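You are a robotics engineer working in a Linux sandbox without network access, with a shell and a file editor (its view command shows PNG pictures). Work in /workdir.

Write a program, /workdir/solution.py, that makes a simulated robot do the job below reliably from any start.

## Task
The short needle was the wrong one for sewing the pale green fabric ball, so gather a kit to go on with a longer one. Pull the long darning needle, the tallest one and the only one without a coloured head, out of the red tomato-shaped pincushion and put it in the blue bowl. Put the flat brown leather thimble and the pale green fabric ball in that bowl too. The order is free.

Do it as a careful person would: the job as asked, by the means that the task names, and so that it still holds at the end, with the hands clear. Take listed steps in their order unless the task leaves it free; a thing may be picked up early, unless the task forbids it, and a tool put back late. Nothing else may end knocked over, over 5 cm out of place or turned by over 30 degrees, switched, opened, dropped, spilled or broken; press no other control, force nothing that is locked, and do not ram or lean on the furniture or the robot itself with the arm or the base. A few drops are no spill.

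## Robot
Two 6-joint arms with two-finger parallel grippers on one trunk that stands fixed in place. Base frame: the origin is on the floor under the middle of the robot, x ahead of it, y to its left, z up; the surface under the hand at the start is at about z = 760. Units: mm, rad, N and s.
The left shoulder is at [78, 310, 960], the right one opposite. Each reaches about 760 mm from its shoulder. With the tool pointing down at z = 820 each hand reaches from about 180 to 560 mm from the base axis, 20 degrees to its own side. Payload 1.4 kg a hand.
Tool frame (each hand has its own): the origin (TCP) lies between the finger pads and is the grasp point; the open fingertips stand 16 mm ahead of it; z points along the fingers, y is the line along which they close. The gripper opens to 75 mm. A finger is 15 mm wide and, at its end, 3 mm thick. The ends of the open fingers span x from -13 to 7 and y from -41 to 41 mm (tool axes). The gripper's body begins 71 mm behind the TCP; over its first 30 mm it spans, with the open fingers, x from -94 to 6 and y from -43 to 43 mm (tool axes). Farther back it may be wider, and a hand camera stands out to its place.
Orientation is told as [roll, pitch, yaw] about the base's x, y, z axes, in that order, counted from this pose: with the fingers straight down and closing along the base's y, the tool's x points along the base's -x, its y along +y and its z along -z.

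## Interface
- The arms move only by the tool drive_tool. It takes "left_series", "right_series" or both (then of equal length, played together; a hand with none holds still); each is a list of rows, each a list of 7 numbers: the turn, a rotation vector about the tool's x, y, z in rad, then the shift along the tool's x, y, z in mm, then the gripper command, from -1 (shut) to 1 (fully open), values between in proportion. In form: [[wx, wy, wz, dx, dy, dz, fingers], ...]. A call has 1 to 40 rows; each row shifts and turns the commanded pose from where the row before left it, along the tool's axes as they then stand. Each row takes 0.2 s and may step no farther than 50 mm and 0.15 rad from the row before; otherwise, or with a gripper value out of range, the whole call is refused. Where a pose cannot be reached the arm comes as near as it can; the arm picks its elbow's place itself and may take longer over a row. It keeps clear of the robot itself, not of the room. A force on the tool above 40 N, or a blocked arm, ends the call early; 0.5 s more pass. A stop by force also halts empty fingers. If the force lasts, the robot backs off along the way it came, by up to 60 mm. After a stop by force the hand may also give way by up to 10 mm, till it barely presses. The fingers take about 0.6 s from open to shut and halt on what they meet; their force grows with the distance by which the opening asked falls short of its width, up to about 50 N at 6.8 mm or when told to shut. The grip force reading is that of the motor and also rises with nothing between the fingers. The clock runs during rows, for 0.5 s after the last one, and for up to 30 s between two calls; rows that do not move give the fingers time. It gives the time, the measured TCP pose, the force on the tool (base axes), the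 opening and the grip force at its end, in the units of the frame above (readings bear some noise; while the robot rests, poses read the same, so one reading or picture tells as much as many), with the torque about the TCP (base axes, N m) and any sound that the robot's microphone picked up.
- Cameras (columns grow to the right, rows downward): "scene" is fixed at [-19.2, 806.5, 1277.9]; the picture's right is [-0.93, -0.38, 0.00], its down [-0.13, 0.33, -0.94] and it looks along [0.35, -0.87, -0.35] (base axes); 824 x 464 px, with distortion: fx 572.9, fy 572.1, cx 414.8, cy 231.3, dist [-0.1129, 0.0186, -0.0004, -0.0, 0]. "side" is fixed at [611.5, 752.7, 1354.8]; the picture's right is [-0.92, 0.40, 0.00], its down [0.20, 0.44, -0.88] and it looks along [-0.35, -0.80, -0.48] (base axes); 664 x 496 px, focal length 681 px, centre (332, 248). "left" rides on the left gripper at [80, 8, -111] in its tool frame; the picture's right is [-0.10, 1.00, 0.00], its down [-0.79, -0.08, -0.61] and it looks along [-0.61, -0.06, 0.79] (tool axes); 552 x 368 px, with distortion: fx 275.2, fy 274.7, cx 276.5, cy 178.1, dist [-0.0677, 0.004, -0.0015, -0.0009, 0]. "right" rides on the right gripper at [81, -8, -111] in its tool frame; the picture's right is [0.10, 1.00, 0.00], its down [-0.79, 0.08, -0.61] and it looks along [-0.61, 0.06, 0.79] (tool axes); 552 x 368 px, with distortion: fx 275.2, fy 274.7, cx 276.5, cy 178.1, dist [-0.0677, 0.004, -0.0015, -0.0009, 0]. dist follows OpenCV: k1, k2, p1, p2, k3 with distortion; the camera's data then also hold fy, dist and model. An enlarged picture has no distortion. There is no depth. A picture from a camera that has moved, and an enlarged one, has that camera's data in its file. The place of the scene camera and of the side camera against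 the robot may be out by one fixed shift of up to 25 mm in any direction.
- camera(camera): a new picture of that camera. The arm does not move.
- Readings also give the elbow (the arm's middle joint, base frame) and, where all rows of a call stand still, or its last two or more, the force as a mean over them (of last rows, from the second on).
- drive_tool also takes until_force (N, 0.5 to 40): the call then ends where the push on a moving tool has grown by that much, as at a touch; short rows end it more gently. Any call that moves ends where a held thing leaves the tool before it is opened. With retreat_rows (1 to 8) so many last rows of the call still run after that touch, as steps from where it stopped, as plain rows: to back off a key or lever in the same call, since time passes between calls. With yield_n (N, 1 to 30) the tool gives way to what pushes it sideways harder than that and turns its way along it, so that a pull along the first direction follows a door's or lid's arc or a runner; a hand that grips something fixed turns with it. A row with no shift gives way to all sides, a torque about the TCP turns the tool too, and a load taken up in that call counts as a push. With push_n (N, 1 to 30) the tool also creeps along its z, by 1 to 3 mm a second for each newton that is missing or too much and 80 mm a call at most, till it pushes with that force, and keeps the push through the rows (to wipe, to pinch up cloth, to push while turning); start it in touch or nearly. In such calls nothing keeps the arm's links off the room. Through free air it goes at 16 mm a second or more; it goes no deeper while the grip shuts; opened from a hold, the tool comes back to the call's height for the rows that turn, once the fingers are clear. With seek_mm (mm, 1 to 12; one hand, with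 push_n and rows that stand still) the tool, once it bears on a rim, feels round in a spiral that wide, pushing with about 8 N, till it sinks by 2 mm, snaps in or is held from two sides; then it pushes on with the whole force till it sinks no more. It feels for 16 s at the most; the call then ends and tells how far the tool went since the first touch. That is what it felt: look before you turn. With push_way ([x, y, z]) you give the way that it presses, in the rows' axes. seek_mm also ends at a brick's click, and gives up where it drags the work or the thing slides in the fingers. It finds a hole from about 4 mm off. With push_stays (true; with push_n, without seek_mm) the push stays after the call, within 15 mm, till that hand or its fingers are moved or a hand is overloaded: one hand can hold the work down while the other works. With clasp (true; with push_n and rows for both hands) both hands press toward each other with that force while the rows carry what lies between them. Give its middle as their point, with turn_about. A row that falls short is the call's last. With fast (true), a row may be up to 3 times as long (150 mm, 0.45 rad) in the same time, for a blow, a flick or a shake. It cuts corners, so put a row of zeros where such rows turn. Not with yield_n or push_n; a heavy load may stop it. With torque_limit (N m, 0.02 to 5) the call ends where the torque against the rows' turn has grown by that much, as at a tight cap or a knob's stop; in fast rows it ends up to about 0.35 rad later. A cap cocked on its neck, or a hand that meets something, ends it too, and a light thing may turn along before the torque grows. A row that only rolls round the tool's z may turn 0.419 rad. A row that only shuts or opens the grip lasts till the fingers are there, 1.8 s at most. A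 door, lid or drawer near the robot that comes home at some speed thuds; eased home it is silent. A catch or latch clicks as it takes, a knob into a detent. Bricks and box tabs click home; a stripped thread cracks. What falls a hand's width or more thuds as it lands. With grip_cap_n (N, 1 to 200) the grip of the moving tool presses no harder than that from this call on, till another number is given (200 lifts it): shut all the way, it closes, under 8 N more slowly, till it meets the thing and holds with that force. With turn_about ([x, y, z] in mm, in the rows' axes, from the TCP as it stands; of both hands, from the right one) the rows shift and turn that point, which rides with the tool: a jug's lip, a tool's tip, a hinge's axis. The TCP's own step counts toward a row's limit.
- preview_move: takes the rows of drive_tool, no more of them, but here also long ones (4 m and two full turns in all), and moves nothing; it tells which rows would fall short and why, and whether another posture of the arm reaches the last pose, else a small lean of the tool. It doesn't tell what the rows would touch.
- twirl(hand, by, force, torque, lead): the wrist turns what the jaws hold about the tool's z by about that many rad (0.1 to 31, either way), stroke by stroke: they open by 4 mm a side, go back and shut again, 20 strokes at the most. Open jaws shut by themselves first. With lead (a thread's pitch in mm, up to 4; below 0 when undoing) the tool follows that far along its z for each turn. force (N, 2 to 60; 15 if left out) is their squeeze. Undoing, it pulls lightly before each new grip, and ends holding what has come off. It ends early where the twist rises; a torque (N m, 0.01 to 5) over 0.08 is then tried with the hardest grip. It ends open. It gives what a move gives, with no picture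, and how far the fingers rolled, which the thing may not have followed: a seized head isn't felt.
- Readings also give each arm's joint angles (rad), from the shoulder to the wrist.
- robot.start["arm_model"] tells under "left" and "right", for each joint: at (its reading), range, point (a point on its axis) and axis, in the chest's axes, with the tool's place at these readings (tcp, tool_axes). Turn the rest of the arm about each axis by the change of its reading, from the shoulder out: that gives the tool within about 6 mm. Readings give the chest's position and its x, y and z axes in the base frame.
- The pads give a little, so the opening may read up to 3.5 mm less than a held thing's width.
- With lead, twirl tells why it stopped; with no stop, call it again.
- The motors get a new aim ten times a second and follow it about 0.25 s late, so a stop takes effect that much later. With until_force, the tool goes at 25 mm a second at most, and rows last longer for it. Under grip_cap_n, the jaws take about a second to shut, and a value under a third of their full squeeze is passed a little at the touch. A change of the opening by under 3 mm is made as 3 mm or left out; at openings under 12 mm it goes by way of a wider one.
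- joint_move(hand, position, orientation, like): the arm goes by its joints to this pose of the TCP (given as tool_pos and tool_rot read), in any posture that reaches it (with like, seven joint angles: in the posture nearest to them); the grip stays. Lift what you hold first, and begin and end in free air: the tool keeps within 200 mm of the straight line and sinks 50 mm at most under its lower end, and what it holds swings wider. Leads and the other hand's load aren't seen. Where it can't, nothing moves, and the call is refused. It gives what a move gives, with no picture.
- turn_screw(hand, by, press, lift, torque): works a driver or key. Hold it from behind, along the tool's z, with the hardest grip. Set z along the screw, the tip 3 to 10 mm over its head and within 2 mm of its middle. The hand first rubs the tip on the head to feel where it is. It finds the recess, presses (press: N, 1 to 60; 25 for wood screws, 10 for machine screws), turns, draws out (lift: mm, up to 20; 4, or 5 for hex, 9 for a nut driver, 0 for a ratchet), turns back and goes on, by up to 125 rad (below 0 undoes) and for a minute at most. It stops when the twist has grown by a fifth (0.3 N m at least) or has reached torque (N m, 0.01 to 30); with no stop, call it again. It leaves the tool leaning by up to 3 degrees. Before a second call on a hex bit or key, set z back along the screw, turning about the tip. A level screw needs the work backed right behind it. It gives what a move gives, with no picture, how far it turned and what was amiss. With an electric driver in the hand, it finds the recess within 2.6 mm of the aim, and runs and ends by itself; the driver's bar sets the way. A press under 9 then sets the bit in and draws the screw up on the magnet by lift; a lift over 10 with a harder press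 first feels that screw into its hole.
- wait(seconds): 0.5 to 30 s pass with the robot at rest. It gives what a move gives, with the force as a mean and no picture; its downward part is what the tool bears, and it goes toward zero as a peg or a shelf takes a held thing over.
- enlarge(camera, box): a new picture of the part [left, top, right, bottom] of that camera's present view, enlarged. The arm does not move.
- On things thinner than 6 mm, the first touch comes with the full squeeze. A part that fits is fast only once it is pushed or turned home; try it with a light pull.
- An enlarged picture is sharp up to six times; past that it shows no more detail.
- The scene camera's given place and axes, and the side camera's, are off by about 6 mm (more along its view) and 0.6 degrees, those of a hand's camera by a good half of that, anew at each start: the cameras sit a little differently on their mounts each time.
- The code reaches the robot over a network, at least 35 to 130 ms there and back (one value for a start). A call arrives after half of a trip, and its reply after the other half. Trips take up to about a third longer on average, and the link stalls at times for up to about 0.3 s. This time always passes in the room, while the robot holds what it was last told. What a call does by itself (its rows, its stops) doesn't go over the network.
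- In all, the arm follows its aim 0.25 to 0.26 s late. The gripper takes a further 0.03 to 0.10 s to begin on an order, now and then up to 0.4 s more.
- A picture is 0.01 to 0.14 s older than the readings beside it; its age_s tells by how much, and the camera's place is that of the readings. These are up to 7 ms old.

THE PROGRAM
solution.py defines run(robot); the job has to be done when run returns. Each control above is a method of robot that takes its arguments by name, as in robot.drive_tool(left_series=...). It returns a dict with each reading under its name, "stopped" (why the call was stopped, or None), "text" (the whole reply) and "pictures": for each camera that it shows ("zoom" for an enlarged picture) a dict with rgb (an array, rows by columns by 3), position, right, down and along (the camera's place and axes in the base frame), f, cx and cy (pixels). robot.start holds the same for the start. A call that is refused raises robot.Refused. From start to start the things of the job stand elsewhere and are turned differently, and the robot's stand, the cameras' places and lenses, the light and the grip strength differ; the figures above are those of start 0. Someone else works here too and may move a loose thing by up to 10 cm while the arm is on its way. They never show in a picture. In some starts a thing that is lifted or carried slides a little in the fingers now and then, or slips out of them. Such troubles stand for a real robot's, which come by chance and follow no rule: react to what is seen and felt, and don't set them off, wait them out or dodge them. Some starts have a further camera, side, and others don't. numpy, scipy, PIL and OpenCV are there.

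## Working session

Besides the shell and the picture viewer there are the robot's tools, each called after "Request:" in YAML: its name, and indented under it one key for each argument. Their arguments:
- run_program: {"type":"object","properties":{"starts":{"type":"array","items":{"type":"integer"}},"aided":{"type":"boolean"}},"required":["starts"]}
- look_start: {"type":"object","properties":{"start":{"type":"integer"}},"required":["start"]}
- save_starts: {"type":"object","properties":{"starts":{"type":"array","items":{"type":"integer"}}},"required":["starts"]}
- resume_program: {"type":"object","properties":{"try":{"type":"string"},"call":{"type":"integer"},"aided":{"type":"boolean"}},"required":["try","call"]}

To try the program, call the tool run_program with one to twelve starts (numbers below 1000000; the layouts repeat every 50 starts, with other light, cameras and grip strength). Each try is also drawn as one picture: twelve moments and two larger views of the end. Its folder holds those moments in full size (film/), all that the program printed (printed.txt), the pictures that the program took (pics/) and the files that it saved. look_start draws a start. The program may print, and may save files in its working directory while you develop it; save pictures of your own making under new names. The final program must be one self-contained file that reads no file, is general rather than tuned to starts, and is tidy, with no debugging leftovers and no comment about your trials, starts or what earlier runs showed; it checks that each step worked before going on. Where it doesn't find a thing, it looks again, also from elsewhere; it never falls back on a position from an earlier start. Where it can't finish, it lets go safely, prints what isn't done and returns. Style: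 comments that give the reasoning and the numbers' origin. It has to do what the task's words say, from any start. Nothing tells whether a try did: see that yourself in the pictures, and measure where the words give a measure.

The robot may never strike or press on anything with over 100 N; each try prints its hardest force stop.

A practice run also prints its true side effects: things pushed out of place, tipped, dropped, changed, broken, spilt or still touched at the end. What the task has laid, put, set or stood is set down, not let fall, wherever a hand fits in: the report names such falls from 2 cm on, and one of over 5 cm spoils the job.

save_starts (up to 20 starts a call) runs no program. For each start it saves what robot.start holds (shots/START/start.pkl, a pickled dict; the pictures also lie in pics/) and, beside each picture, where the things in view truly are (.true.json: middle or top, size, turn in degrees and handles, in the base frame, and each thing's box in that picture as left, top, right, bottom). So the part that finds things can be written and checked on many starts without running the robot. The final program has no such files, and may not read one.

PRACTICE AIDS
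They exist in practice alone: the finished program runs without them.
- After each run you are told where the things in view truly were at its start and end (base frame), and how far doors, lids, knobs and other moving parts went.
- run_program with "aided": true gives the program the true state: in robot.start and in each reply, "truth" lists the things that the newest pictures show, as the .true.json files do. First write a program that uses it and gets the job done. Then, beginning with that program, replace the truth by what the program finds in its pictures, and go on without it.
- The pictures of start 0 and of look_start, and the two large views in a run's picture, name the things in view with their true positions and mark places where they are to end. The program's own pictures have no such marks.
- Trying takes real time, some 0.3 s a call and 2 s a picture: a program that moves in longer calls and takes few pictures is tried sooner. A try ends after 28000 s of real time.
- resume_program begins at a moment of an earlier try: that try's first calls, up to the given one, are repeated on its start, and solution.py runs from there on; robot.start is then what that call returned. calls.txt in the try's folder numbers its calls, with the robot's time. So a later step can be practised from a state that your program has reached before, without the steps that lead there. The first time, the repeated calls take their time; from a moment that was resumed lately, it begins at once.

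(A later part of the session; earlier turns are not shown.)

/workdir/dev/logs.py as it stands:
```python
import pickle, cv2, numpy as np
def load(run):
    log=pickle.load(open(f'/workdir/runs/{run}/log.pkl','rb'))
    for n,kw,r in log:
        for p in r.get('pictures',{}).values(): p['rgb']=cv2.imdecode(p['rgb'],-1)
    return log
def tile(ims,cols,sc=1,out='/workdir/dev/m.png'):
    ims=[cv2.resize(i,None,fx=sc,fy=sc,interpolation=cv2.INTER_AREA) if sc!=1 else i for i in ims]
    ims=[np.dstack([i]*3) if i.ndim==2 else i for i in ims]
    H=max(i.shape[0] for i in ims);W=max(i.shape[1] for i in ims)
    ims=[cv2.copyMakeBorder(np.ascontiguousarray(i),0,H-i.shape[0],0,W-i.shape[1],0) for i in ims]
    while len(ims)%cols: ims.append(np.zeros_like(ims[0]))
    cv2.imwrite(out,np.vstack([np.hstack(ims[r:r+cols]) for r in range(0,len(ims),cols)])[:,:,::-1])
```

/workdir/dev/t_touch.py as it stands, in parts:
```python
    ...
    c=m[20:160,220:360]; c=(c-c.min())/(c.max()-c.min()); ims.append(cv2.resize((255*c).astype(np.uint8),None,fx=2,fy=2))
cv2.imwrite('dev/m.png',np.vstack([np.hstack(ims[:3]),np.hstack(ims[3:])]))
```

Request:
run_program:
  starts: [30,31,32,33,34,35,36,37,38,39]

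```text
start 30: the program ran to its end; ended at 203 s after 143 calls; force stops 0; side effects: none; picture: runs/041_start30/film.png
truly, at the start (base frame, mm): scrap bowl middle [391.0, 58.0, 782.0], turned 64.0 degrees; leather thimble middle [488.0, -153.0, 766.0], turned 5.0 degrees; fabric ball middle [380.0, -130.0, 775.0], turned -90.0 degrees; finished fabric bead middle [605.0, 479.0, 777.0], turned -90.0 degrees; pot of finished beads middle [630.0, 465.0, 790.0], turned 10.0 degrees; finished fabric bead middle [630.0, 465.0, 777.0], turned -90.0 degrees; finished fabric bead middle [630.0, 436.0, 777.0], turned -90.0 degrees; finished fabric bead middle [630.0, 493.0, 777.0], turned -90.0 degrees; pincushion middle [520.0, 150.0, 782.0], turned 90.0 degrees; finished fabric bead middle [655.0, 450.0, 777.0], turned -90.0 degrees; finished fabric bead middle [655.0, 479.0, 777.0], turned -90.0 degrees; bail of the pot of finished beads middle [680.0, 474.0, 822.0], turned to -0.0 degrees (shut 0.0, open 165.0)
truly, at the end (base frame, mm): long darning needle middle [386.0, 56.0, 767.0], turned -143.0 degrees; scrap bowl middle [392.0, 59.0, 782.0], turned 64.0 degrees; leather thimble middle [391.0, 62.0, 775.0], turned 4.0 degrees; fabric ball middle [417.0, 53.0, 785.0], turned -164.0 degrees; glass-headed pin middle [496.0, 160.0, 802.0], turned -19.0 degrees; glass-headed pin middle [512.0, 172.0, 804.0], turned -71.0 degrees; glass-headed pin middle [501.0, 142.0, 804.0], turned 32.0 degrees; finished fabric bead middle [605.0, 479.0, 777.0], turned -90.0 degrees; pincushion middle [519.0, 152.0, 782.0], turned 92.0 degrees; glass-headed pin middle [516.0, 129.0, 802.0], turned 84.0 degrees; glass-headed pin middle [542.0,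 155.0, 802.0], turned -174.0 degrees; glass-headed pin middle [533.0, 138.0, 804.0], turned 135.0 degrees; pot of finished beads middle [630.0, 465.0, 790.0], turned 10.0 degrees; finished fabric bead middle [630.0, 493.0, 777.0], turned -90.0 degrees; bail of the pot of finished beads middle [680.0, 474.0, 822.0], turned to -0.0 degrees (shut 0.0, open 165.0)
truly, parts that move: bail of the pot of finished beads turns from 0 (shut) to 165 (open) degrees: -0 at the start, -0 to -0 on the way, -0 at the end; sewing box lid turns from 0 (shut) to 93 (open) degrees: -0 at the start, -0 to -0 on the way, -0 at the end
All three things are in the bowl.

start 31: the program ran to its end; ended at 202 s after 137 calls; force stops 0; side effects: none; picture: runs/041_start31/film.png
truly, at the start (base frame, mm): scrap bowl middle [351.0, 13.0, 782.0], turned -61.0 degrees; leather thimble middle [406.0, -239.0, 766.0], turned -88.0 degrees; fabric ball middle [380.0, -130.0, 775.0], turned -90.0 degrees; finished fabric bead middle [605.0, 479.0, 777.0], turned -90.0 degrees; pot of finished beads middle [630.0, 465.0, 790.0], turned 10.0 degrees; sewing box lid middle [692.0, -281.0, 813.0], turned to -0.0 degrees (shut 0.0, open 93.0); finished fabric bead middle [630.0, 436.0, 777.0], turned -90.0 degrees; finished fabric bead middle [630.0, 465.0, 777.0], turned -90.0 degrees; finished fabric bead middle [630.0, 493.0, 777.0], turned -90.0 degrees; sewing box middle [692.0, -281.0, 785.0], turned -91.0 degrees; finished fabric bead middle [655.0, 451.0, 777.0], turned -90.0 degrees; pincushion middle [520.0, 150.0, 782.0], turned 90.0 degrees; finished fabric bead middle [655.0, 479.0, 777.0], turned -90.0 degrees; bail of the pot of finished beads middle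 [680.0, 474.0, 822.0], turned to -0.0 degrees (shut 0.0, open 165.0)
truly, at the end (base frame, mm): long darning needle middle [351.0, 9.0, 767.0], turned -143.0 degrees; scrap bowl middle [351.0, 13.0, 782.0], turned -61.0 degrees; leather thimble middle [353.0, 9.0, 774.0], turned -93.0 degrees; fabric ball middle [328.0, 10.0, 783.0], turned -119.0 degrees; glass-headed pin middle [499.0, 144.0, 804.0], turned 33.0 degrees; finished fabric bead middle [605.0, 479.0, 777.0], turned -90.0 degrees; pincushion middle [517.0, 155.0, 782.0], turned 93.0 degrees; glass-headed pin middle [514.0, 132.0, 802.0], turned 84.0 degrees; glass-headed pin middle [531.0, 141.0, 804.0], turned 136.0 degrees; pot of finished beads middle [630.0, 465.0, 790.0], turned 10.0 degrees; finished fabric bead middle [630.0, 493.0, 777.0], turned -90.0 degrees
truly, parts that move: sewing box lid turns from 0 (shut) to 93 (open) degrees: -0 at the start, -0 to -0 on the way, -0 at the end; bail of the pot of finished beads turns from 0 (shut) to 165 (open) degrees: -0 at the start, -0 to -0 on the way, -0 at the end; bottom drawer of the notions chest slides from 0 (shut) to 140 (open) mm: 0 at the start, 0 to 0 on the way, 0 at the end; second drawer of the notions chest slides from 0 (shut) to 140 (open) mm: 0 at the start, 0 to 0 on the way, 0 at the end; top drawer of the notions chest slides from 0 (shut) to 140 (open) mm: 0 at the start, 0 to 0 on the way, 0 at the end; third drawer of the notions chest slides from 0 (shut) to 140 (open) mm: 0 at the start, 0 to 0 on the way, 0 at the end
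All three things are in the bowl.

start 32: the program ran to its end; ended at 303 s after 204 calls; force stops 0; side effects: none; picture: runs/041_start32/film.png
truly, at the start (base frame, mm): scrap bowl middle [331.0, 35.0, 782.0], turned -103.0 degrees; leather thimble middle [529.0, -127.0, 766.0], turned -98.0 degrees; fabric ball middle [380.0, -80.0, 775.0], turned -90.0 degrees; finished fabric bead middle [605.0, 501.0, 777.0], turned -90.0 degrees; pot of finished beads middle [630.0, 515.0, 790.0], turned 10.0 degrees; finished fabric bead middle [630.0, 486.0, 777.0], turned -90.0 degrees; finished fabric bead middle [630.0, 515.0, 777.0], turned -90.0 degrees; pincushion middle [520.0, 200.0, 782.0], turned 90.0 degrees; finished fabric bead middle [630.0, 543.0, 777.0], turned -90.0 degrees
truly, at the end (base frame, mm): long darning needle middle [321.0, 41.0, 767.0], turned -142.0 degrees; scrap bowl middle [331.0, 35.0, 782.0], turned -103.0 degrees; leather thimble middle [347.0, 28.0, 771.0], turned -95.0 degrees; fabric ball middle [322.0, 22.0, 782.0], turned -84.0 degrees; glass-headed pin middle [502.0, 189.0, 804.0], turned 42.0 degrees; pincushion middle [518.0, 202.0, 782.0], turned 102.0 degrees; glass-headed pin middle [519.0, 179.0, 802.0], turned 93.0 degrees; finished fabric bead middle [605.0, 501.0, 777.0], turned -90.0 degrees; finished fabric bead middle [630.0, 486.0, 777.0], turned -90.0 degrees; pot of finished beads middle [630.0, 515.0, 790.0], turned 10.0 degrees
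truly, parts that move: bail of the pot of finished beads turns from 0 (shut) to 165 (open) degrees: -0 at the start, -0 to -0 on the way, -0 at the end; sewing box lid turns from 0 (shut) to 93 (open) degrees: -0 at the start, -0 to -0 on the way, -0 at the end; top drawer of the notions chest slides from 0 (shut) to 140 (open) mm: 0 at the start, 0 to 0 on the way, 0 at the end; lid of the recipe box turns from 0 (shut) to 110 (open) degrees: -0 at the start, -0 to -0 on the way, -0 at the end; second drawer of the notions chest slides from 0 (shut) to 140 (open) mm: 0 at the start, 0 to 0 on the way, 0 at the end; bail of the small aluminium pot turns from 0 (shut) to 165 (open) degrees: -0 at the start, -0 to -0 on the way, -0 at the end; third drawer of the notions chest slides from 0 (shut) to 140 (open) mm: 0 at the start, 0 to 0 on the way, 0 at the end
thimble, attempt 1: the fingers did not close on the thimble
All three things are in the bowl.

start 33: the program ran to its end; ended at 230 s after 162 calls; force stops 0; side effects: none; picture: runs/041_start33/film.png
truly, at the start (base frame, mm): scrap bowl middle [400.0, 39.0, 782.0], turned 167.0 degrees; leather thimble middle [478.0, -111.0, 766.0], turned -8.0 degrees; fabric ball middle [380.0, -130.0, 775.0], turned -90.0 degrees; pot of finished beads middle [630.0, 465.0, 790.0], turned 10.0 degrees; pincushion middle [520.0, 150.0, 782.0], turned 90.0 degrees; finished fabric bead middle [630.0, 465.0, 777.0], turned -90.0 degrees; finished fabric bead middle [630.0, 436.0, 777.0], turned -90.0 degrees; finished fabric bead middle [630.0, 493.0, 777.0], turned -90.0 degrees; finished fabric bead middle [655.0, 450.0, 777.0], turned -90.0 degrees; finished fabric bead middle [655.0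, 479.0, 777.0], turned -90.0 degrees; bail of the pot of finished beads middle [680.0, 474.0, 822.0], turned to -0.0 degrees (shut 0.0, open 165.0)
truly, at the end (base frame, mm): long darning needle middle [397.0, 36.0, 767.0], turned -130.0 degrees; scrap bowl middle [400.0, 39.0, 782.0], turned 167.0 degrees; leather thimble middle [397.0, 40.0, 775.0], turned 4.0 degrees; fabric ball middle [425.0, 42.0, 784.0], turned -122.0 degrees; glass-headed pin middle [493.0, 163.0, 802.0], turned -17.0 degrees; glass-headed pin middle [508.0, 175.0, 804.0], turned -68.0 degrees; glass-headed pin middle [499.0, 145.0, 804.0], turned 34.0 degrees; glass-headed pin middle [539.0, 160.0, 802.0], turned -171.0 degrees; pincushion middle [516.0, 156.0, 782.0], turned 94.0 degrees; glass-headed pin middle [514.0, 133.0, 802.0], turned 86.0 degrees; glass-headed pin middle [530.0, 142.0, 804.0], turned 137.0 degrees; pot of finished beads middle [630.0, 465.0, 790.0], turned 10.0 degrees; finished fabric bead middle [630.0, 436.0, 777.0], turned -90.0 degrees; finished fabric bead middle [630.0, 465.0, 777.0], turned -90.0 degrees; finished fabric bead middle [655.0, 450.0, 777.0], turned -90.0 degrees
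truly, parts that move: bail of the pot of finished beads turns from 0 (shut) to 165 (open) degrees: -0 at the start, -0 to -0 on the way, -0 at the end; sewing box lid turns from 0 (shut) to 93 (open) degrees: -0 at the start, -0 to -0 on the way, -0 at the end
All three things are in the bowl.

start 34: the program ran to its end; ended at 219 s after 149 calls; force stops 0; side effects: none; picture: runs/041_start34/film.png
truly, at the start (base frame, mm): scrap bowl middle [391.0, 24.0, 782.0], turned -109.0 degrees; leather thimble middle [501.0, -142.0, 766.0], turned -45.0 degrees; fabric ball middle [380.0, -130.0, 775.0], turned -90.0 degrees; pot of finished beads middle [630.0, 465.0, 790.0], turned 10.0 degrees; finished fabric bead middle [630.0, 436.0, 777.0], turned -90.0 degrees; finished fabric bead middle [630.0, 465.0, 777.0], turned -90.0 degrees; finished fabric bead middle [630.0, 493.0, 777.0], turned -90.0 degrees; pincushion middle [520.0, 150.0, 782.0], turned 90.0 degrees; finished fabric bead middle [655.0, 450.0, 777.0], turned -90.0 degrees; finished fabric bead middle [655.0, 479.0, 777.0], turned -90.0 degrees; bail of the pot of finished beads middle [680.0, 474.0, 822.0], turned to -0.0 degrees (shut 0.0, open 165.0)
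truly, at the end (base frame, mm): long darning needle middle [394.0, 13.0, 767.0], turned -153.0 degrees; scrap bowl middle [391.0, 24.0, 782.0], turned -109.0 degrees; leather thimble middle [392.0, 3.0, 775.0], turned -11.0 degrees; fabric ball middle [373.0, 32.0, 784.0], turned 180.0 degrees; glass-headed pin middle [489.0, 164.0, 802.0], turned -22.0 degrees; glass-headed pin middle [505.0, 175.0, 804.0], turned -74.0 degrees; glass-headed pin middle [493.0, 145.0, 804.0], turned 29.0 degrees; glass-headed pin middle [507.0, 132.0, 802.0], turned 80.0 degrees; pincushion middle [511.0, 155.0, 782.0], turned 89.0 degrees; glass-headed pin middle [534.0, 156.0, 802.0], turned -177.0 degrees; glass-headed pin middle [524.0, 140.0, 804.0], turned 132.0 degrees; pot of finished beads middle [630.0, 465.0, 790.0], turned 10.0 degrees
truly, parts that move: bail of the pot of finished beads turns from 0 (shut) to 165 (open) degrees: -0 at the start, -0 to -0 on the way, -0 at the end; sewing box lid turns from 0 (shut) to 93 (open) degrees: -0 at the start, -0 to -0 on the way, -0 at the end
All three things are in the bowl.

start 35: the program ran to its end; ended at 230 s after 158 calls; force stops 0; side effects: none; picture: runs/041_start35/film.png
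truly, at the start (base frame, mm): long darning needle middle [483.0, 169.0, 811.0], turned -124.0 degrees; scrap bowl middle [379.0, -18.0, 782.0], turned -14.0 degrees; leather thimble middle [365.0, -222.0, 766.0], turned -113.0 degrees; fabric ball middle [330.0, -130.0, 775.0], turned -90.0 degrees; pot of finished beads middle [580.0, 465.0, 790.0], turned 10.0 degrees; finished fabric bead middle [580.0, 436.0, 777.0], turned -90.0 degrees; sewing box lid middle [642.0, -281.0, 813.0], turned to -0.0 degrees (shut 0.0, open 93.0); finished fabric bead middle [580.0, 465.0, 777.0], turned -90.0 degrees; finished fabric bead middle [580.0, 493.0, 777.0], turned -90.0 degrees; finished fabric bead middle [605.0, 451.0, 777.0], turned -90.0 degrees; bail of the pot of finished beads middle [630.0, 474.0, 822.0], turned to -0.0 degrees (shut 0.0, open 165.0); sewing box middle [642.0, -281.0, 785.0], turned -91.0 degrees; finished fabric bead middle [605.0, 479.0, 777.0], turned -90.0 degrees; pincushion middle [470.0, 150.0, 782.0], turned 90.0 degrees; top drawer of the notions chest middle [682.0, -460.0, 945.0], slid to 0.0 (shut 0.0, open 140.0); lid of the recipe box middle [697.0, -446.0, 1001.0], turned to -0.0 degrees (shut 0.0, open 110.0)
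truly, at the end (base frame, mm): long darning needle middle [387.0, -24.0, 767.0], turned -127.0 degrees; scrap bowl middle [379.0, -18.0, 782.0], turned -14.0 degrees; leather thimble middle [384.0, -29.0, 774.0], turned -88.0 degrees; fabric ball middle [362.0, -33.0, 784.0], turned -74.0 degrees; glass-headed pin middle [448.0, 146.0, 804.0], turned 32.0 degrees; pincushion middle [466.0, 156.0, 782.0], turned 92.0 degrees; glass-headed pin middle [462.0, 133.0, 802.0], turned 83.0 degrees; glass-headed pin middle [480.0, 142.0, 804.0], turned 134.0 degrees; top drawer of the notions chest middle [682.0, -460.0, 945.0], slid to 0.0 (shut 0.0, open 140.0); sewing box lid middle [642.0, -281.0, 813.0], turned to -0.0 degrees (shut 0.0, open 93.0); lid of the recipe box middle [697.0, -446.0, 1001.0], turned to -0.0 degrees (shut 0.0, open 110.0); second drawer of the notions chest middle [682.0, -460.0, 889.0], slid to 0.0 (shut 0.0, open 140.0); flat box for recipe sheets middle [698.0, -446.0, 994.0], turned -90.0 degrees; thread spool middle [568.0, -640.0, 797.0], turned -90.0 degrees; third drawer of the notions chest middle [682.0, -460.0, 833.0], slid to 0.0 (shut 0.0, open 140.0); sewing box middle [642.0, -281.0, 785.0], turned -91.0 degrees
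truly, parts that move: sewing box lid turns from 0 (shut) to 93 (open) degrees: -0 at the start, -0 to -0 on the way, -0 at the end; bail of the pot of finished beads turns from 0 (shut) to 165 (open) degrees: -0 at the start, -0 to -0 on the way, -0 at the end; top drawer of the notions chest slides from 0 (shut) to 140 (open) mm: 0 at the start, 0 to 0 on the way, 0 at the end; lid of the recipe box turns from 0 (shut) to 110 (open) degrees: -0 at the start, -0 to -0 on the way, -0 at the end; second drawer of the notions chest slides from 0 (shut) to 140 (open) mm: 0 at the start, 0 to 0 on the way, 0 at the end; third drawer of the notions chest slides from 0 (shut) to 140 (open) mm: 0 at the start, 0 to 0 on the way, 0 at the end
All three things are in the bowl.

start 36: the program ran to its end; ended at 192 s after 137 calls; force stops 0; side effects: none; picture: runs/041_start36/film.png
truly, at the start (base frame, mm): scrap bowl middle [468.0, 14.0, 782.0], turned -24.0 degrees; leather thimble middle [467.0, -126.0, 766.0], turned -8.0 degrees; fabric ball middle [380.0, -130.0, 775.0], turned -90.0 degrees; pot of finished beads middle [630.0, 465.0, 790.0], turned 10.0 degrees; finished fabric bead middle [630.0, 436.0, 777.0], turned -90.0 degrees; finished fabric bead middle [630.0, 465.0, 777.0], turned -90.0 degrees; finished fabric bead middle [630.0, 493.0, 777.0], turned -90.0 degrees; pincushion middle [520.0, 150.0, 782.0], turned 90.0 degrees; finished fabric bead middle [655.0, 450.0, 777.0], turned -90.0 degrees; finished fabric bead middle [655.0, 479.0, 777.0], turned -90.0 degrees; bail of the pot of finished beads middle [680.0, 474.0, 822.0], turned to -0.0 degrees (shut 0.0, open 165.0)
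truly, at the end (base frame, mm): long darning needle middle [472.0, 8.0, 767.0], turned -133.0 degrees; scrap bowl middle [468.0, 14.0, 782.0], turned -24.0 degrees; leather thimble middle [484.0, 14.0, 776.0], turned -9.0 degrees; fabric ball middle [446.0, 7.0, 783.0], turned -85.0 degrees; glass-headed pin middle [494.0, 163.0, 802.0], turned -19.0 degrees; glass-headed pin middle [509.0, 175.0, 804.0], turned -70.0 degrees; glass-headed pin middle [499.0, 144.0, 804.0], turned 33.0 degrees; pincushion middle [517.0, 155.0, 782.0], turned 92.0 degrees; glass-headed pin middle [514.0, 132.0, 802.0], turned 84.0 degrees; glass-headed pin middle [540.0, 158.0, 802.0], turned -173.0 degrees; glass-headed pin middle [531.0, 141.0, 804.0], turned 135.0 degrees; pot of finished beads middle [630.0, 465.0, 790.0], turned 10.0 degrees
truly, parts that move: bail of the pot of finished beads turns from 0 (shut) to 165 (open) degrees: -0 at the start, -0 to -0 on the way, -0 at the end; sewing box lid turns from 0 (shut) to 93 (open) degrees: -0 at the start, -0 to -0 on the way, -0 at the end
All three things are in the bowl.

start 37: the program ran to its end; ended at 214 s after 147 calls; force stops 0; side effects: long darning needle was let fall 3 cm into its place; picture: runs/041_start37/film.png
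truly, at the start (base frame, mm): long darning needle middle [533.0, 169.0, 811.0], turned -124.0 degrees; scrap bowl middle [413.0, 27.0, 782.0], turned 95.0 degrees; leather thimble middle [392.0, -204.0, 766.0], turned 135.0 degrees; fabric ball middle [380.0, -130.0, 775.0], turned -90.0 degrees; pot of finished beads middle [630.0, 465.0, 790.0], turned 10.0 degrees; finished fabric bead middle [630.0, 436.0, 777.0], turned -90.0 degrees; finished fabric bead middle [630.0, 465.0, 777.0], turned -90.0 degrees; finished fabric bead middle [630.0, 493.0, 777.0], turned -90.0 degrees; pincushion middle [520.0, 150.0, 782.0], turned 90.0 degrees; finished fabric bead middle [655.0, 450.0, 777.0], turned -90.0 degrees; finished fabric bead middle [655.0, 479.0, 777.0], turned -90.0 degrees; bail of the pot of finished beads middle [680.0, 474.0, 822.0], turned to -0.0 degrees (shut 0.0, open 165.0)
truly, at the end (base frame, mm): long darning needle middle [413.0, 23.0, 767.0], turned -142.0 degrees; scrap bowl middle [413.0, 27.0, 782.0], turned 95.0 degrees; leather thimble middle [413.0, 35.0, 774.0], turned 151.0 degrees; fabric ball middle [396.0, 12.0, 783.0], turned -105.0 degrees; glass-headed pin middle [494.0, 162.0, 802.0], turned -18.0 degrees; glass-headed pin middle [509.0, 173.0, 804.0], turned -70.0 degrees; glass-headed pin middle [499.0, 143.0, 804.0], turned 33.0 degrees; pincushion middle [516.0, 154.0, 782.0], turned 93.0 degrees; glass-headed pin middle [513.0, 131.0, 802.0], turned 84.0 degrees; glass-headed pin middle [539.0, 157.0, 802.0], turned -173.0 degrees; glass-headed pin middle [530.0, 140.0, 804.0], turned 136.0 degrees
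truly, parts that move: bail of the pot of finished beads turns from 0 (shut) to 165 (open) degrees: -0 at the start, -0 to -0 on the way, -0 at the end; sewing box lid turns from 0 (shut) to 93 (open) degrees: -0 at the start, -0 to -0 on the way, -0 at the end
All three things are in the bowl.

start 38: the program ran to its end; ended at 216 s after 143 calls; force stops 0; side effects: none; picture: runs/041_start38/film.png
truly, at the start (base frame, mm): scrap bowl middle [406.0, 39.0, 782.0], turned 146.0 degrees; leather thimble middle [493.0, -227.0, 766.0], turned 103.0 degrees; fabric ball middle [380.0, -80.0, 775.0], turned -90.0 degrees; pincushion middle [520.0, 200.0, 782.0], turned 90.0 degrees; pot of finished beads middle [630.0, 515.0, 790.0], turned 10.0 degrees; finished fabric bead middle [630.0, 515.0, 777.0], turned -90.0 degrees; finished fabric bead middle [630.0, 543.0, 777.0], turned -90.0 degrees; finished fabric bead middle [655.0, 500.0, 777.0], turned -90.0 degrees
truly, at the end (base frame, mm): long darning needle middle [407.0, 39.0, 767.0], turned -133.0 degrees; scrap bowl middle [409.0, 39.0, 782.0], turned 152.0 degrees; leather thimble middle [405.0, 53.0, 775.0], turned 116.0 degrees; fabric ball middle [404.0, 13.0, 785.0], turned -42.0 degrees; glass-headed pin middle [500.0, 193.0, 804.0], turned 33.0 degrees; glass-headed pin middle [515.0, 180.0, 802.0], turned 85.0 degrees; pincushion middle [518.0, 204.0, 782.0], turned 93.0 degrees; glass-headed pin middle [541.0, 207.0, 802.0], turned -172.0 degrees; glass-headed pin middle [532.0, 190.0, 804.0], turned 136.0 degrees; pot of finished beads middle [630.0, 515.0, 790.0], turned 10.0 degrees; thread spool middle [618.0, -590.0, 797.0], turned -90.0 degrees
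truly, parts that move: sewing box lid turns from 0 (shut) to 93 (open) degrees: -0 at the start, -0 to -0 on the way, -0 at the end; second drawer of the notions chest slides from 0 (shut) to 140 (open) mm: 0 at the start, 0 to 0 on the way, 0 at the end; top drawer of the notions chest slides from 0 (shut) to 140 (open) mm: 0 at the start, 0 to 0 on the way, 0 at the end; third drawer of the notions chest slides from 0 (shut) to 140 (open) mm: 0 at the start, 0 to 0 on the way, 0 at the end; bottom drawer of the notions chest slides from 0 (shut) to 140 (open) mm: 0 at the start, 0 to 0 on the way, 0 at the end; lid of the recipe box turns from 0 (shut) to 110 (open) degrees: -0 at the start, -0 to -0 on the way, -0 at the end; bail of the small aluminium pot turns from 0 (shut) to 165 (open) degrees: -0 at the start, -0 to -0 on the way, -0 at the end
All three things are in the bowl.

start 39: the program ran to its end; ended at 211 s after 148 calls; force stops 0; side effects: none; picture: runs/041_start39/film.png
truly, at the start (base frame, mm): scrap bowl middle [486.0, -69.0, 782.0], turned -78.0 degrees; leather thimble middle [515.0, -229.0, 766.0], turned -178.0 degrees; fabric ball middle [430.0, -180.0, 775.0], turned -90.0 degrees; pot of finished beads middle [680.0, 415.0, 790.0], turned 10.0 degrees
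truly, at the end (base frame, mm): long darning needle middle [485.0, -67.0, 767.0], turned -105.0 degrees; scrap bowl middle [487.0, -68.0, 782.0], turned -76.0 degrees; leather thimble middle [478.0, -66.0, 774.0], turned -166.0 degrees; fabric ball middle [502.0, -84.0, 784.0], turned -166.0 degrees; glass-headed pin middle [548.0, 96.0, 804.0], turned 33.0 degrees
truly, parts that move: sewing box lid turns from 0 (shut) to 93 (open) degrees: -0 at the start, -0 to -0 on the way, -0 at the end
All three things are in the bowl.
```

```bash
cd /workdir && sed -n 20,62p runs/041_start37/calls.txt | tr '\n' ';'; echo; ls runs/041_start37/pics | tr '\n' ' '; echo; cat dev/pics.py; echo; ls runs/041_start32/pics | tr '\n' ' '; echo; sed -n 50,150p runs/041_start32/calls.txt | tr '\n' ';'
```

```text
20 25.2 s drive_tool;21 26.2 s wait;22 26.2 s enlarge;23 34.3 s drive_tool;24 36.1 s drive_tool;25 37.1 s wait;26 37.1 s enlarge;27 39.8 s drive_tool;28 40.9 s drive_tool;29 42.5 s drive_tool;30 46.4 s drive_tool;31 47.5 s wait;32 47.5 s enlarge;33 52.4 s drive_tool;34 53.5 s wait;35 53.5 s camera;36 55.9 s drive_tool;37 57.2 s drive_tool;38 58.2 s wait;39 58.3 s camera;40 59.6 s drive_tool;41 61.2 s drive_tool;42 62.2 s wait;43 62.3 s enlarge;44 66.2 s drive_tool;45 67.8 s drive_tool;46 68.8 s wait;47 68.9 s enlarge;48 72.8 s drive_tool;49 74.3 s drive_tool;50 75.4 s wait;51 75.4 s enlarge;52 79.3 s drive_tool;53 80.8 s drive_tool;54 83.4 s drive_tool;55 84.4 s drive_tool;56 88.4 s drive_tool;57 89.4 s wait;58 89.5 s camera;59 90.7 s wait;60 90.7 s enlarge;61 96.1 s drive_tool;62 98.9 s drive_tool;
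000_left.json 000_left.png 000_right.json 000_right.png 000_scene.json 000_scene.png 000_side.json 000_side.png 005_left.json 005_left.png 008_left.json 008_left.png 012_left.json 012_left.png 016_left.json 016_left.png 019_zoom.json 019_zoom.png 023_zoom.json 023_zoom.png 026_zoom.json 026_zoom.png 031_zoom.json 031_zoom.png 039_zoom.json 039_zoom.png 043_left.json 043_left.png 048_left.json 048_left.png 052_zoom.json 052_zoom.png 057_zoom.json 057_zoom.png 062_zoom.json 062_zoom.png 071_left.json 071_left.png 074_zoom.json 074_zoom.png 079_right.json 079_right.png 083_right.json 083_right.png 086_right.json 086_right.png 090_right.json 090_right.png 095_right.json 095_right.png 100_right.json 100_right.png 113_right.json 113_right.png 116_right.json 116_right.png 121_right.json 121_right.png 129_right.json 129_right.png 131_right.json 131_right.png 135_right.json 135_right.png 139_right.json 139_right.png 144_right.json 144_right.png 157_right.json 157_right.png 161_right.json 161_right.png 165_right.json 165_right.png 172_right.json 172_right.png 174_right.json 174_right.png 
import sys; sys.path.insert(0,'dev')
from logs import *
# pics.py cols scale run:i,j,k run:all ...
ims=[]
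for a in sys.argv[3:]:
    run,w=a.split(':'); log=load(run)
    want=None if w=='all' else range(*map(int,w.split('-'))) if '-' in w else [int(x) for x in w.split(',')]
    for i,(n,k,r) in enumerate(log):
        if i and r['pictures'] and (want is None or i in want):
            im=np.ascontiguousarray(list(r['pictures'].values())[0]['rgb']); cv2.putText(im,run.split('start')[1]+':'+str(i),(5,360),0,0.9,(255,255,0),2); ims.append(im)
tile(ims,int(sys.argv[1]),float(sys.argv[2]))

000_left.json 000_left.png 000_right.json 000_right.png 000_scene.json 000_scene.png 000_side.json 000_side.png 005_left.json 005_left.png 008_left.json 008_left.png 012_left.json 012_left.png 016_left.json 016_left.png 019_zoom.json 019_zoom.png 023_zoom.json 023_zoom.png 026_zoom.json 026_zoom.png 031_zoom.json 031_zoom.png 039_zoom.json 039_zoom.png 043_left.json 043_left.png 048_left.json 048_left.png 052_zoom.json 052_zoom.png 058_left.json 058_left.png 060_zoom.json 060_zoom.png 065_right.json 065_right.png 069_right.json 069_right.png 072_right.json 072_right.png 076_right.json 076_right.png 081_right.json 081_right.png 086_right.json 086_right.png 102_right.json 102_right.png 107_right.json 107_right.png 125_right.json 125_right.png 129_right.json 129_right.png 134_right.json 134_right.png 149_right.json 149_right.png 154_right.json 154_right.png 167_right.json 167_right.png 171_right.json 171_right.png 175_right.json 175_right.png 183_right.json 183_right.png 185_right.json 185_right.png 190_left.json 190_left.png 192_left.json 192_left.png 196_right.json 196_right.png 201_right.json 201_right.png 205_right.json 205_right.png 218_right.json 218_right.png 222_right.json 222_right.png 226_right.json 226_right.png 234_right.json 234_right.png 236_right.json 236_right.png 
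50 82.9 s drive_tool;51 85.7 s drive_tool;52 86.8 s wait;53 86.8 s camera;54 88.4 s drive_tool;55 89.5 s wait;56 89.6 s camera;57 91.4 s drive_tool;58 92.5 s wait;59 92.6 s camera;60 96.8 s drive_tool;61 97.9 s wait;62 97.9 s camera;63 102.1 s drive_tool;64 103.3 s drive_tool;65 104.3 s wait;66 104.4 s camera;67 108.3 s drive_tool;68 110.1 s drive_tool;69 111.1 s wait;70 111.2 s camera;71 112.4 s drive_tool;72 113.4 s drive_tool;73 114.4 s drive_tool;74 115.4 s drive_tool;75 116.4 s drive_tool;76 117.6 s drive_tool;77 118.8 s drive_tool;78 120.0 s drive_tool;79 121.1 s drive_tool;80 123.0 s drive_tool;81 124.2 s drive_tool;82 125.4 s drive_tool;83 126.5 s wait;84 126.5 s camera;85 130.4 s drive_tool;86 132.2 s drive_tool;87 133.3 s wait;88 133.3 s camera;89 134.7 s drive_tool;90 136.1 s drive_tool;91 137.1 s drive_tool;92 138.1 s drive_tool;93 139.3 s drive_tool;94 140.5 s drive_tool;95 141.7 s drive_tool;96 142.9 s drive_tool;97 144.1 s drive_tool;98 148.0 s drive_tool;99 149.8 s drive_tool;100 151.4 s drive_tool;101 155.0 s drive_tool;102 156.1 s wait;103 156.1 s camera;104 160.4 s drive_tool;105 161.6 s drive_tool;106 162.7 s wait;107 162.8 s camera;108 166.1 s drive_tool;109 168.1 s drive_tool;110 169.2 s wait;111 169.3 s camera;112 170.7 s drive_tool;113 171.7 s drive_tool;114 172.7 s drive_tool;115 173.7 s drive_tool;116 174.7 s drive_tool;117 175.9 s drive_tool;118 177.1 s drive_tool;119 178.2 s drive_tool;120 179.4 s drive_tool;121 181.3 s drive_tool;122 182.7 s drive_tool;123 183.9 s drive_tool;124 185.0 s wait;125 185.1 s camera;126 188.6 s drive_tool;127 190.3 s drive_tool;128 191.4 s wait;129 191.5 s camera;130 192.8 s drive_tool;131 194.2 s drive_tool;132 195.1 s drive_tool;133 196.3 s drive_tool;134 197.5 s drive_tool;135 198.7 s drive_tool;136 199.9 s drive_tool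;137 201.3 s drive_tool;138 205.3 s drive_tool;139 207.9 s drive_tool;140 209.0 s wait;141 209.0 s camera;142 213.8 s drive_tool;143 214.8 s wait;144 214.9 s camera;145 216.7 s drive_tool;146 218.1 s drive_tool;147 219.2 s wait;148 219.2 s camera;149 220.6 s drive_tool;150 222.2 s drive_tool;
```

View /workdir/runs/041_start37/film.png

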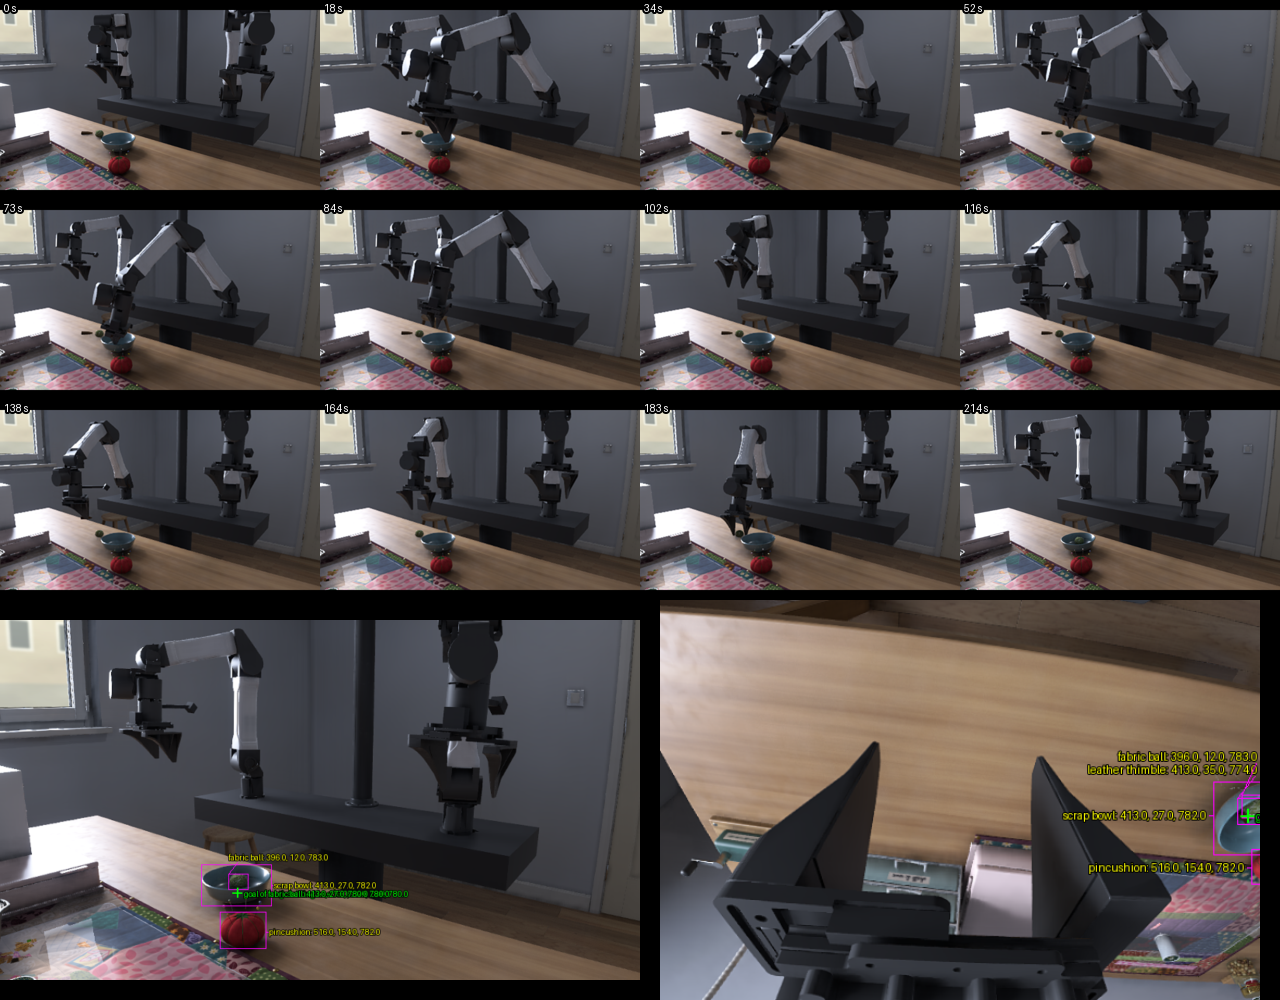

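```bash
cd /workdir && cat > dev/tilep.py <<'E'
import sys, cv2, numpy as np
cols, scale, run = int(sys.argv[1]), float(sys.argv[2]), sys.argv[3]
ims=[]
for n in sys.argv[4:]:
    im=cv2.imread(f'{run}/pics/{n}.png'); im=cv2.resize(im,(int(552*scale),int(368*scale)),interpolation=cv2.INTER_CUBIC)
    cv2.putText(im,n,(5,im.shape[0]-8),0,0.6,(0,255,255),2); ims.append(im)
while len(ims)%cols: ims.append(ims[0]*0)
cv2.imwrite('dev/m.png',np.vstack([np.hstack(ims[i:i+cols]) for i in range(0,len(ims),cols)]))
E
python3 dev/tilep.py 3 1.0 runs/041_start37 039_zoom 043_left 048_left 052_zoom 057_zoom 062_zoom 071_left 074_zoom && cp dev/m.png dev/m37.png; python3 dev/tilep.py 4 0.8 runs/041_start32 076_right 081_right 086_right 102_right 107_right 125_right 129_right 134_right 149_right 154_right 167_right 171_right
```

```text
(no output)
```

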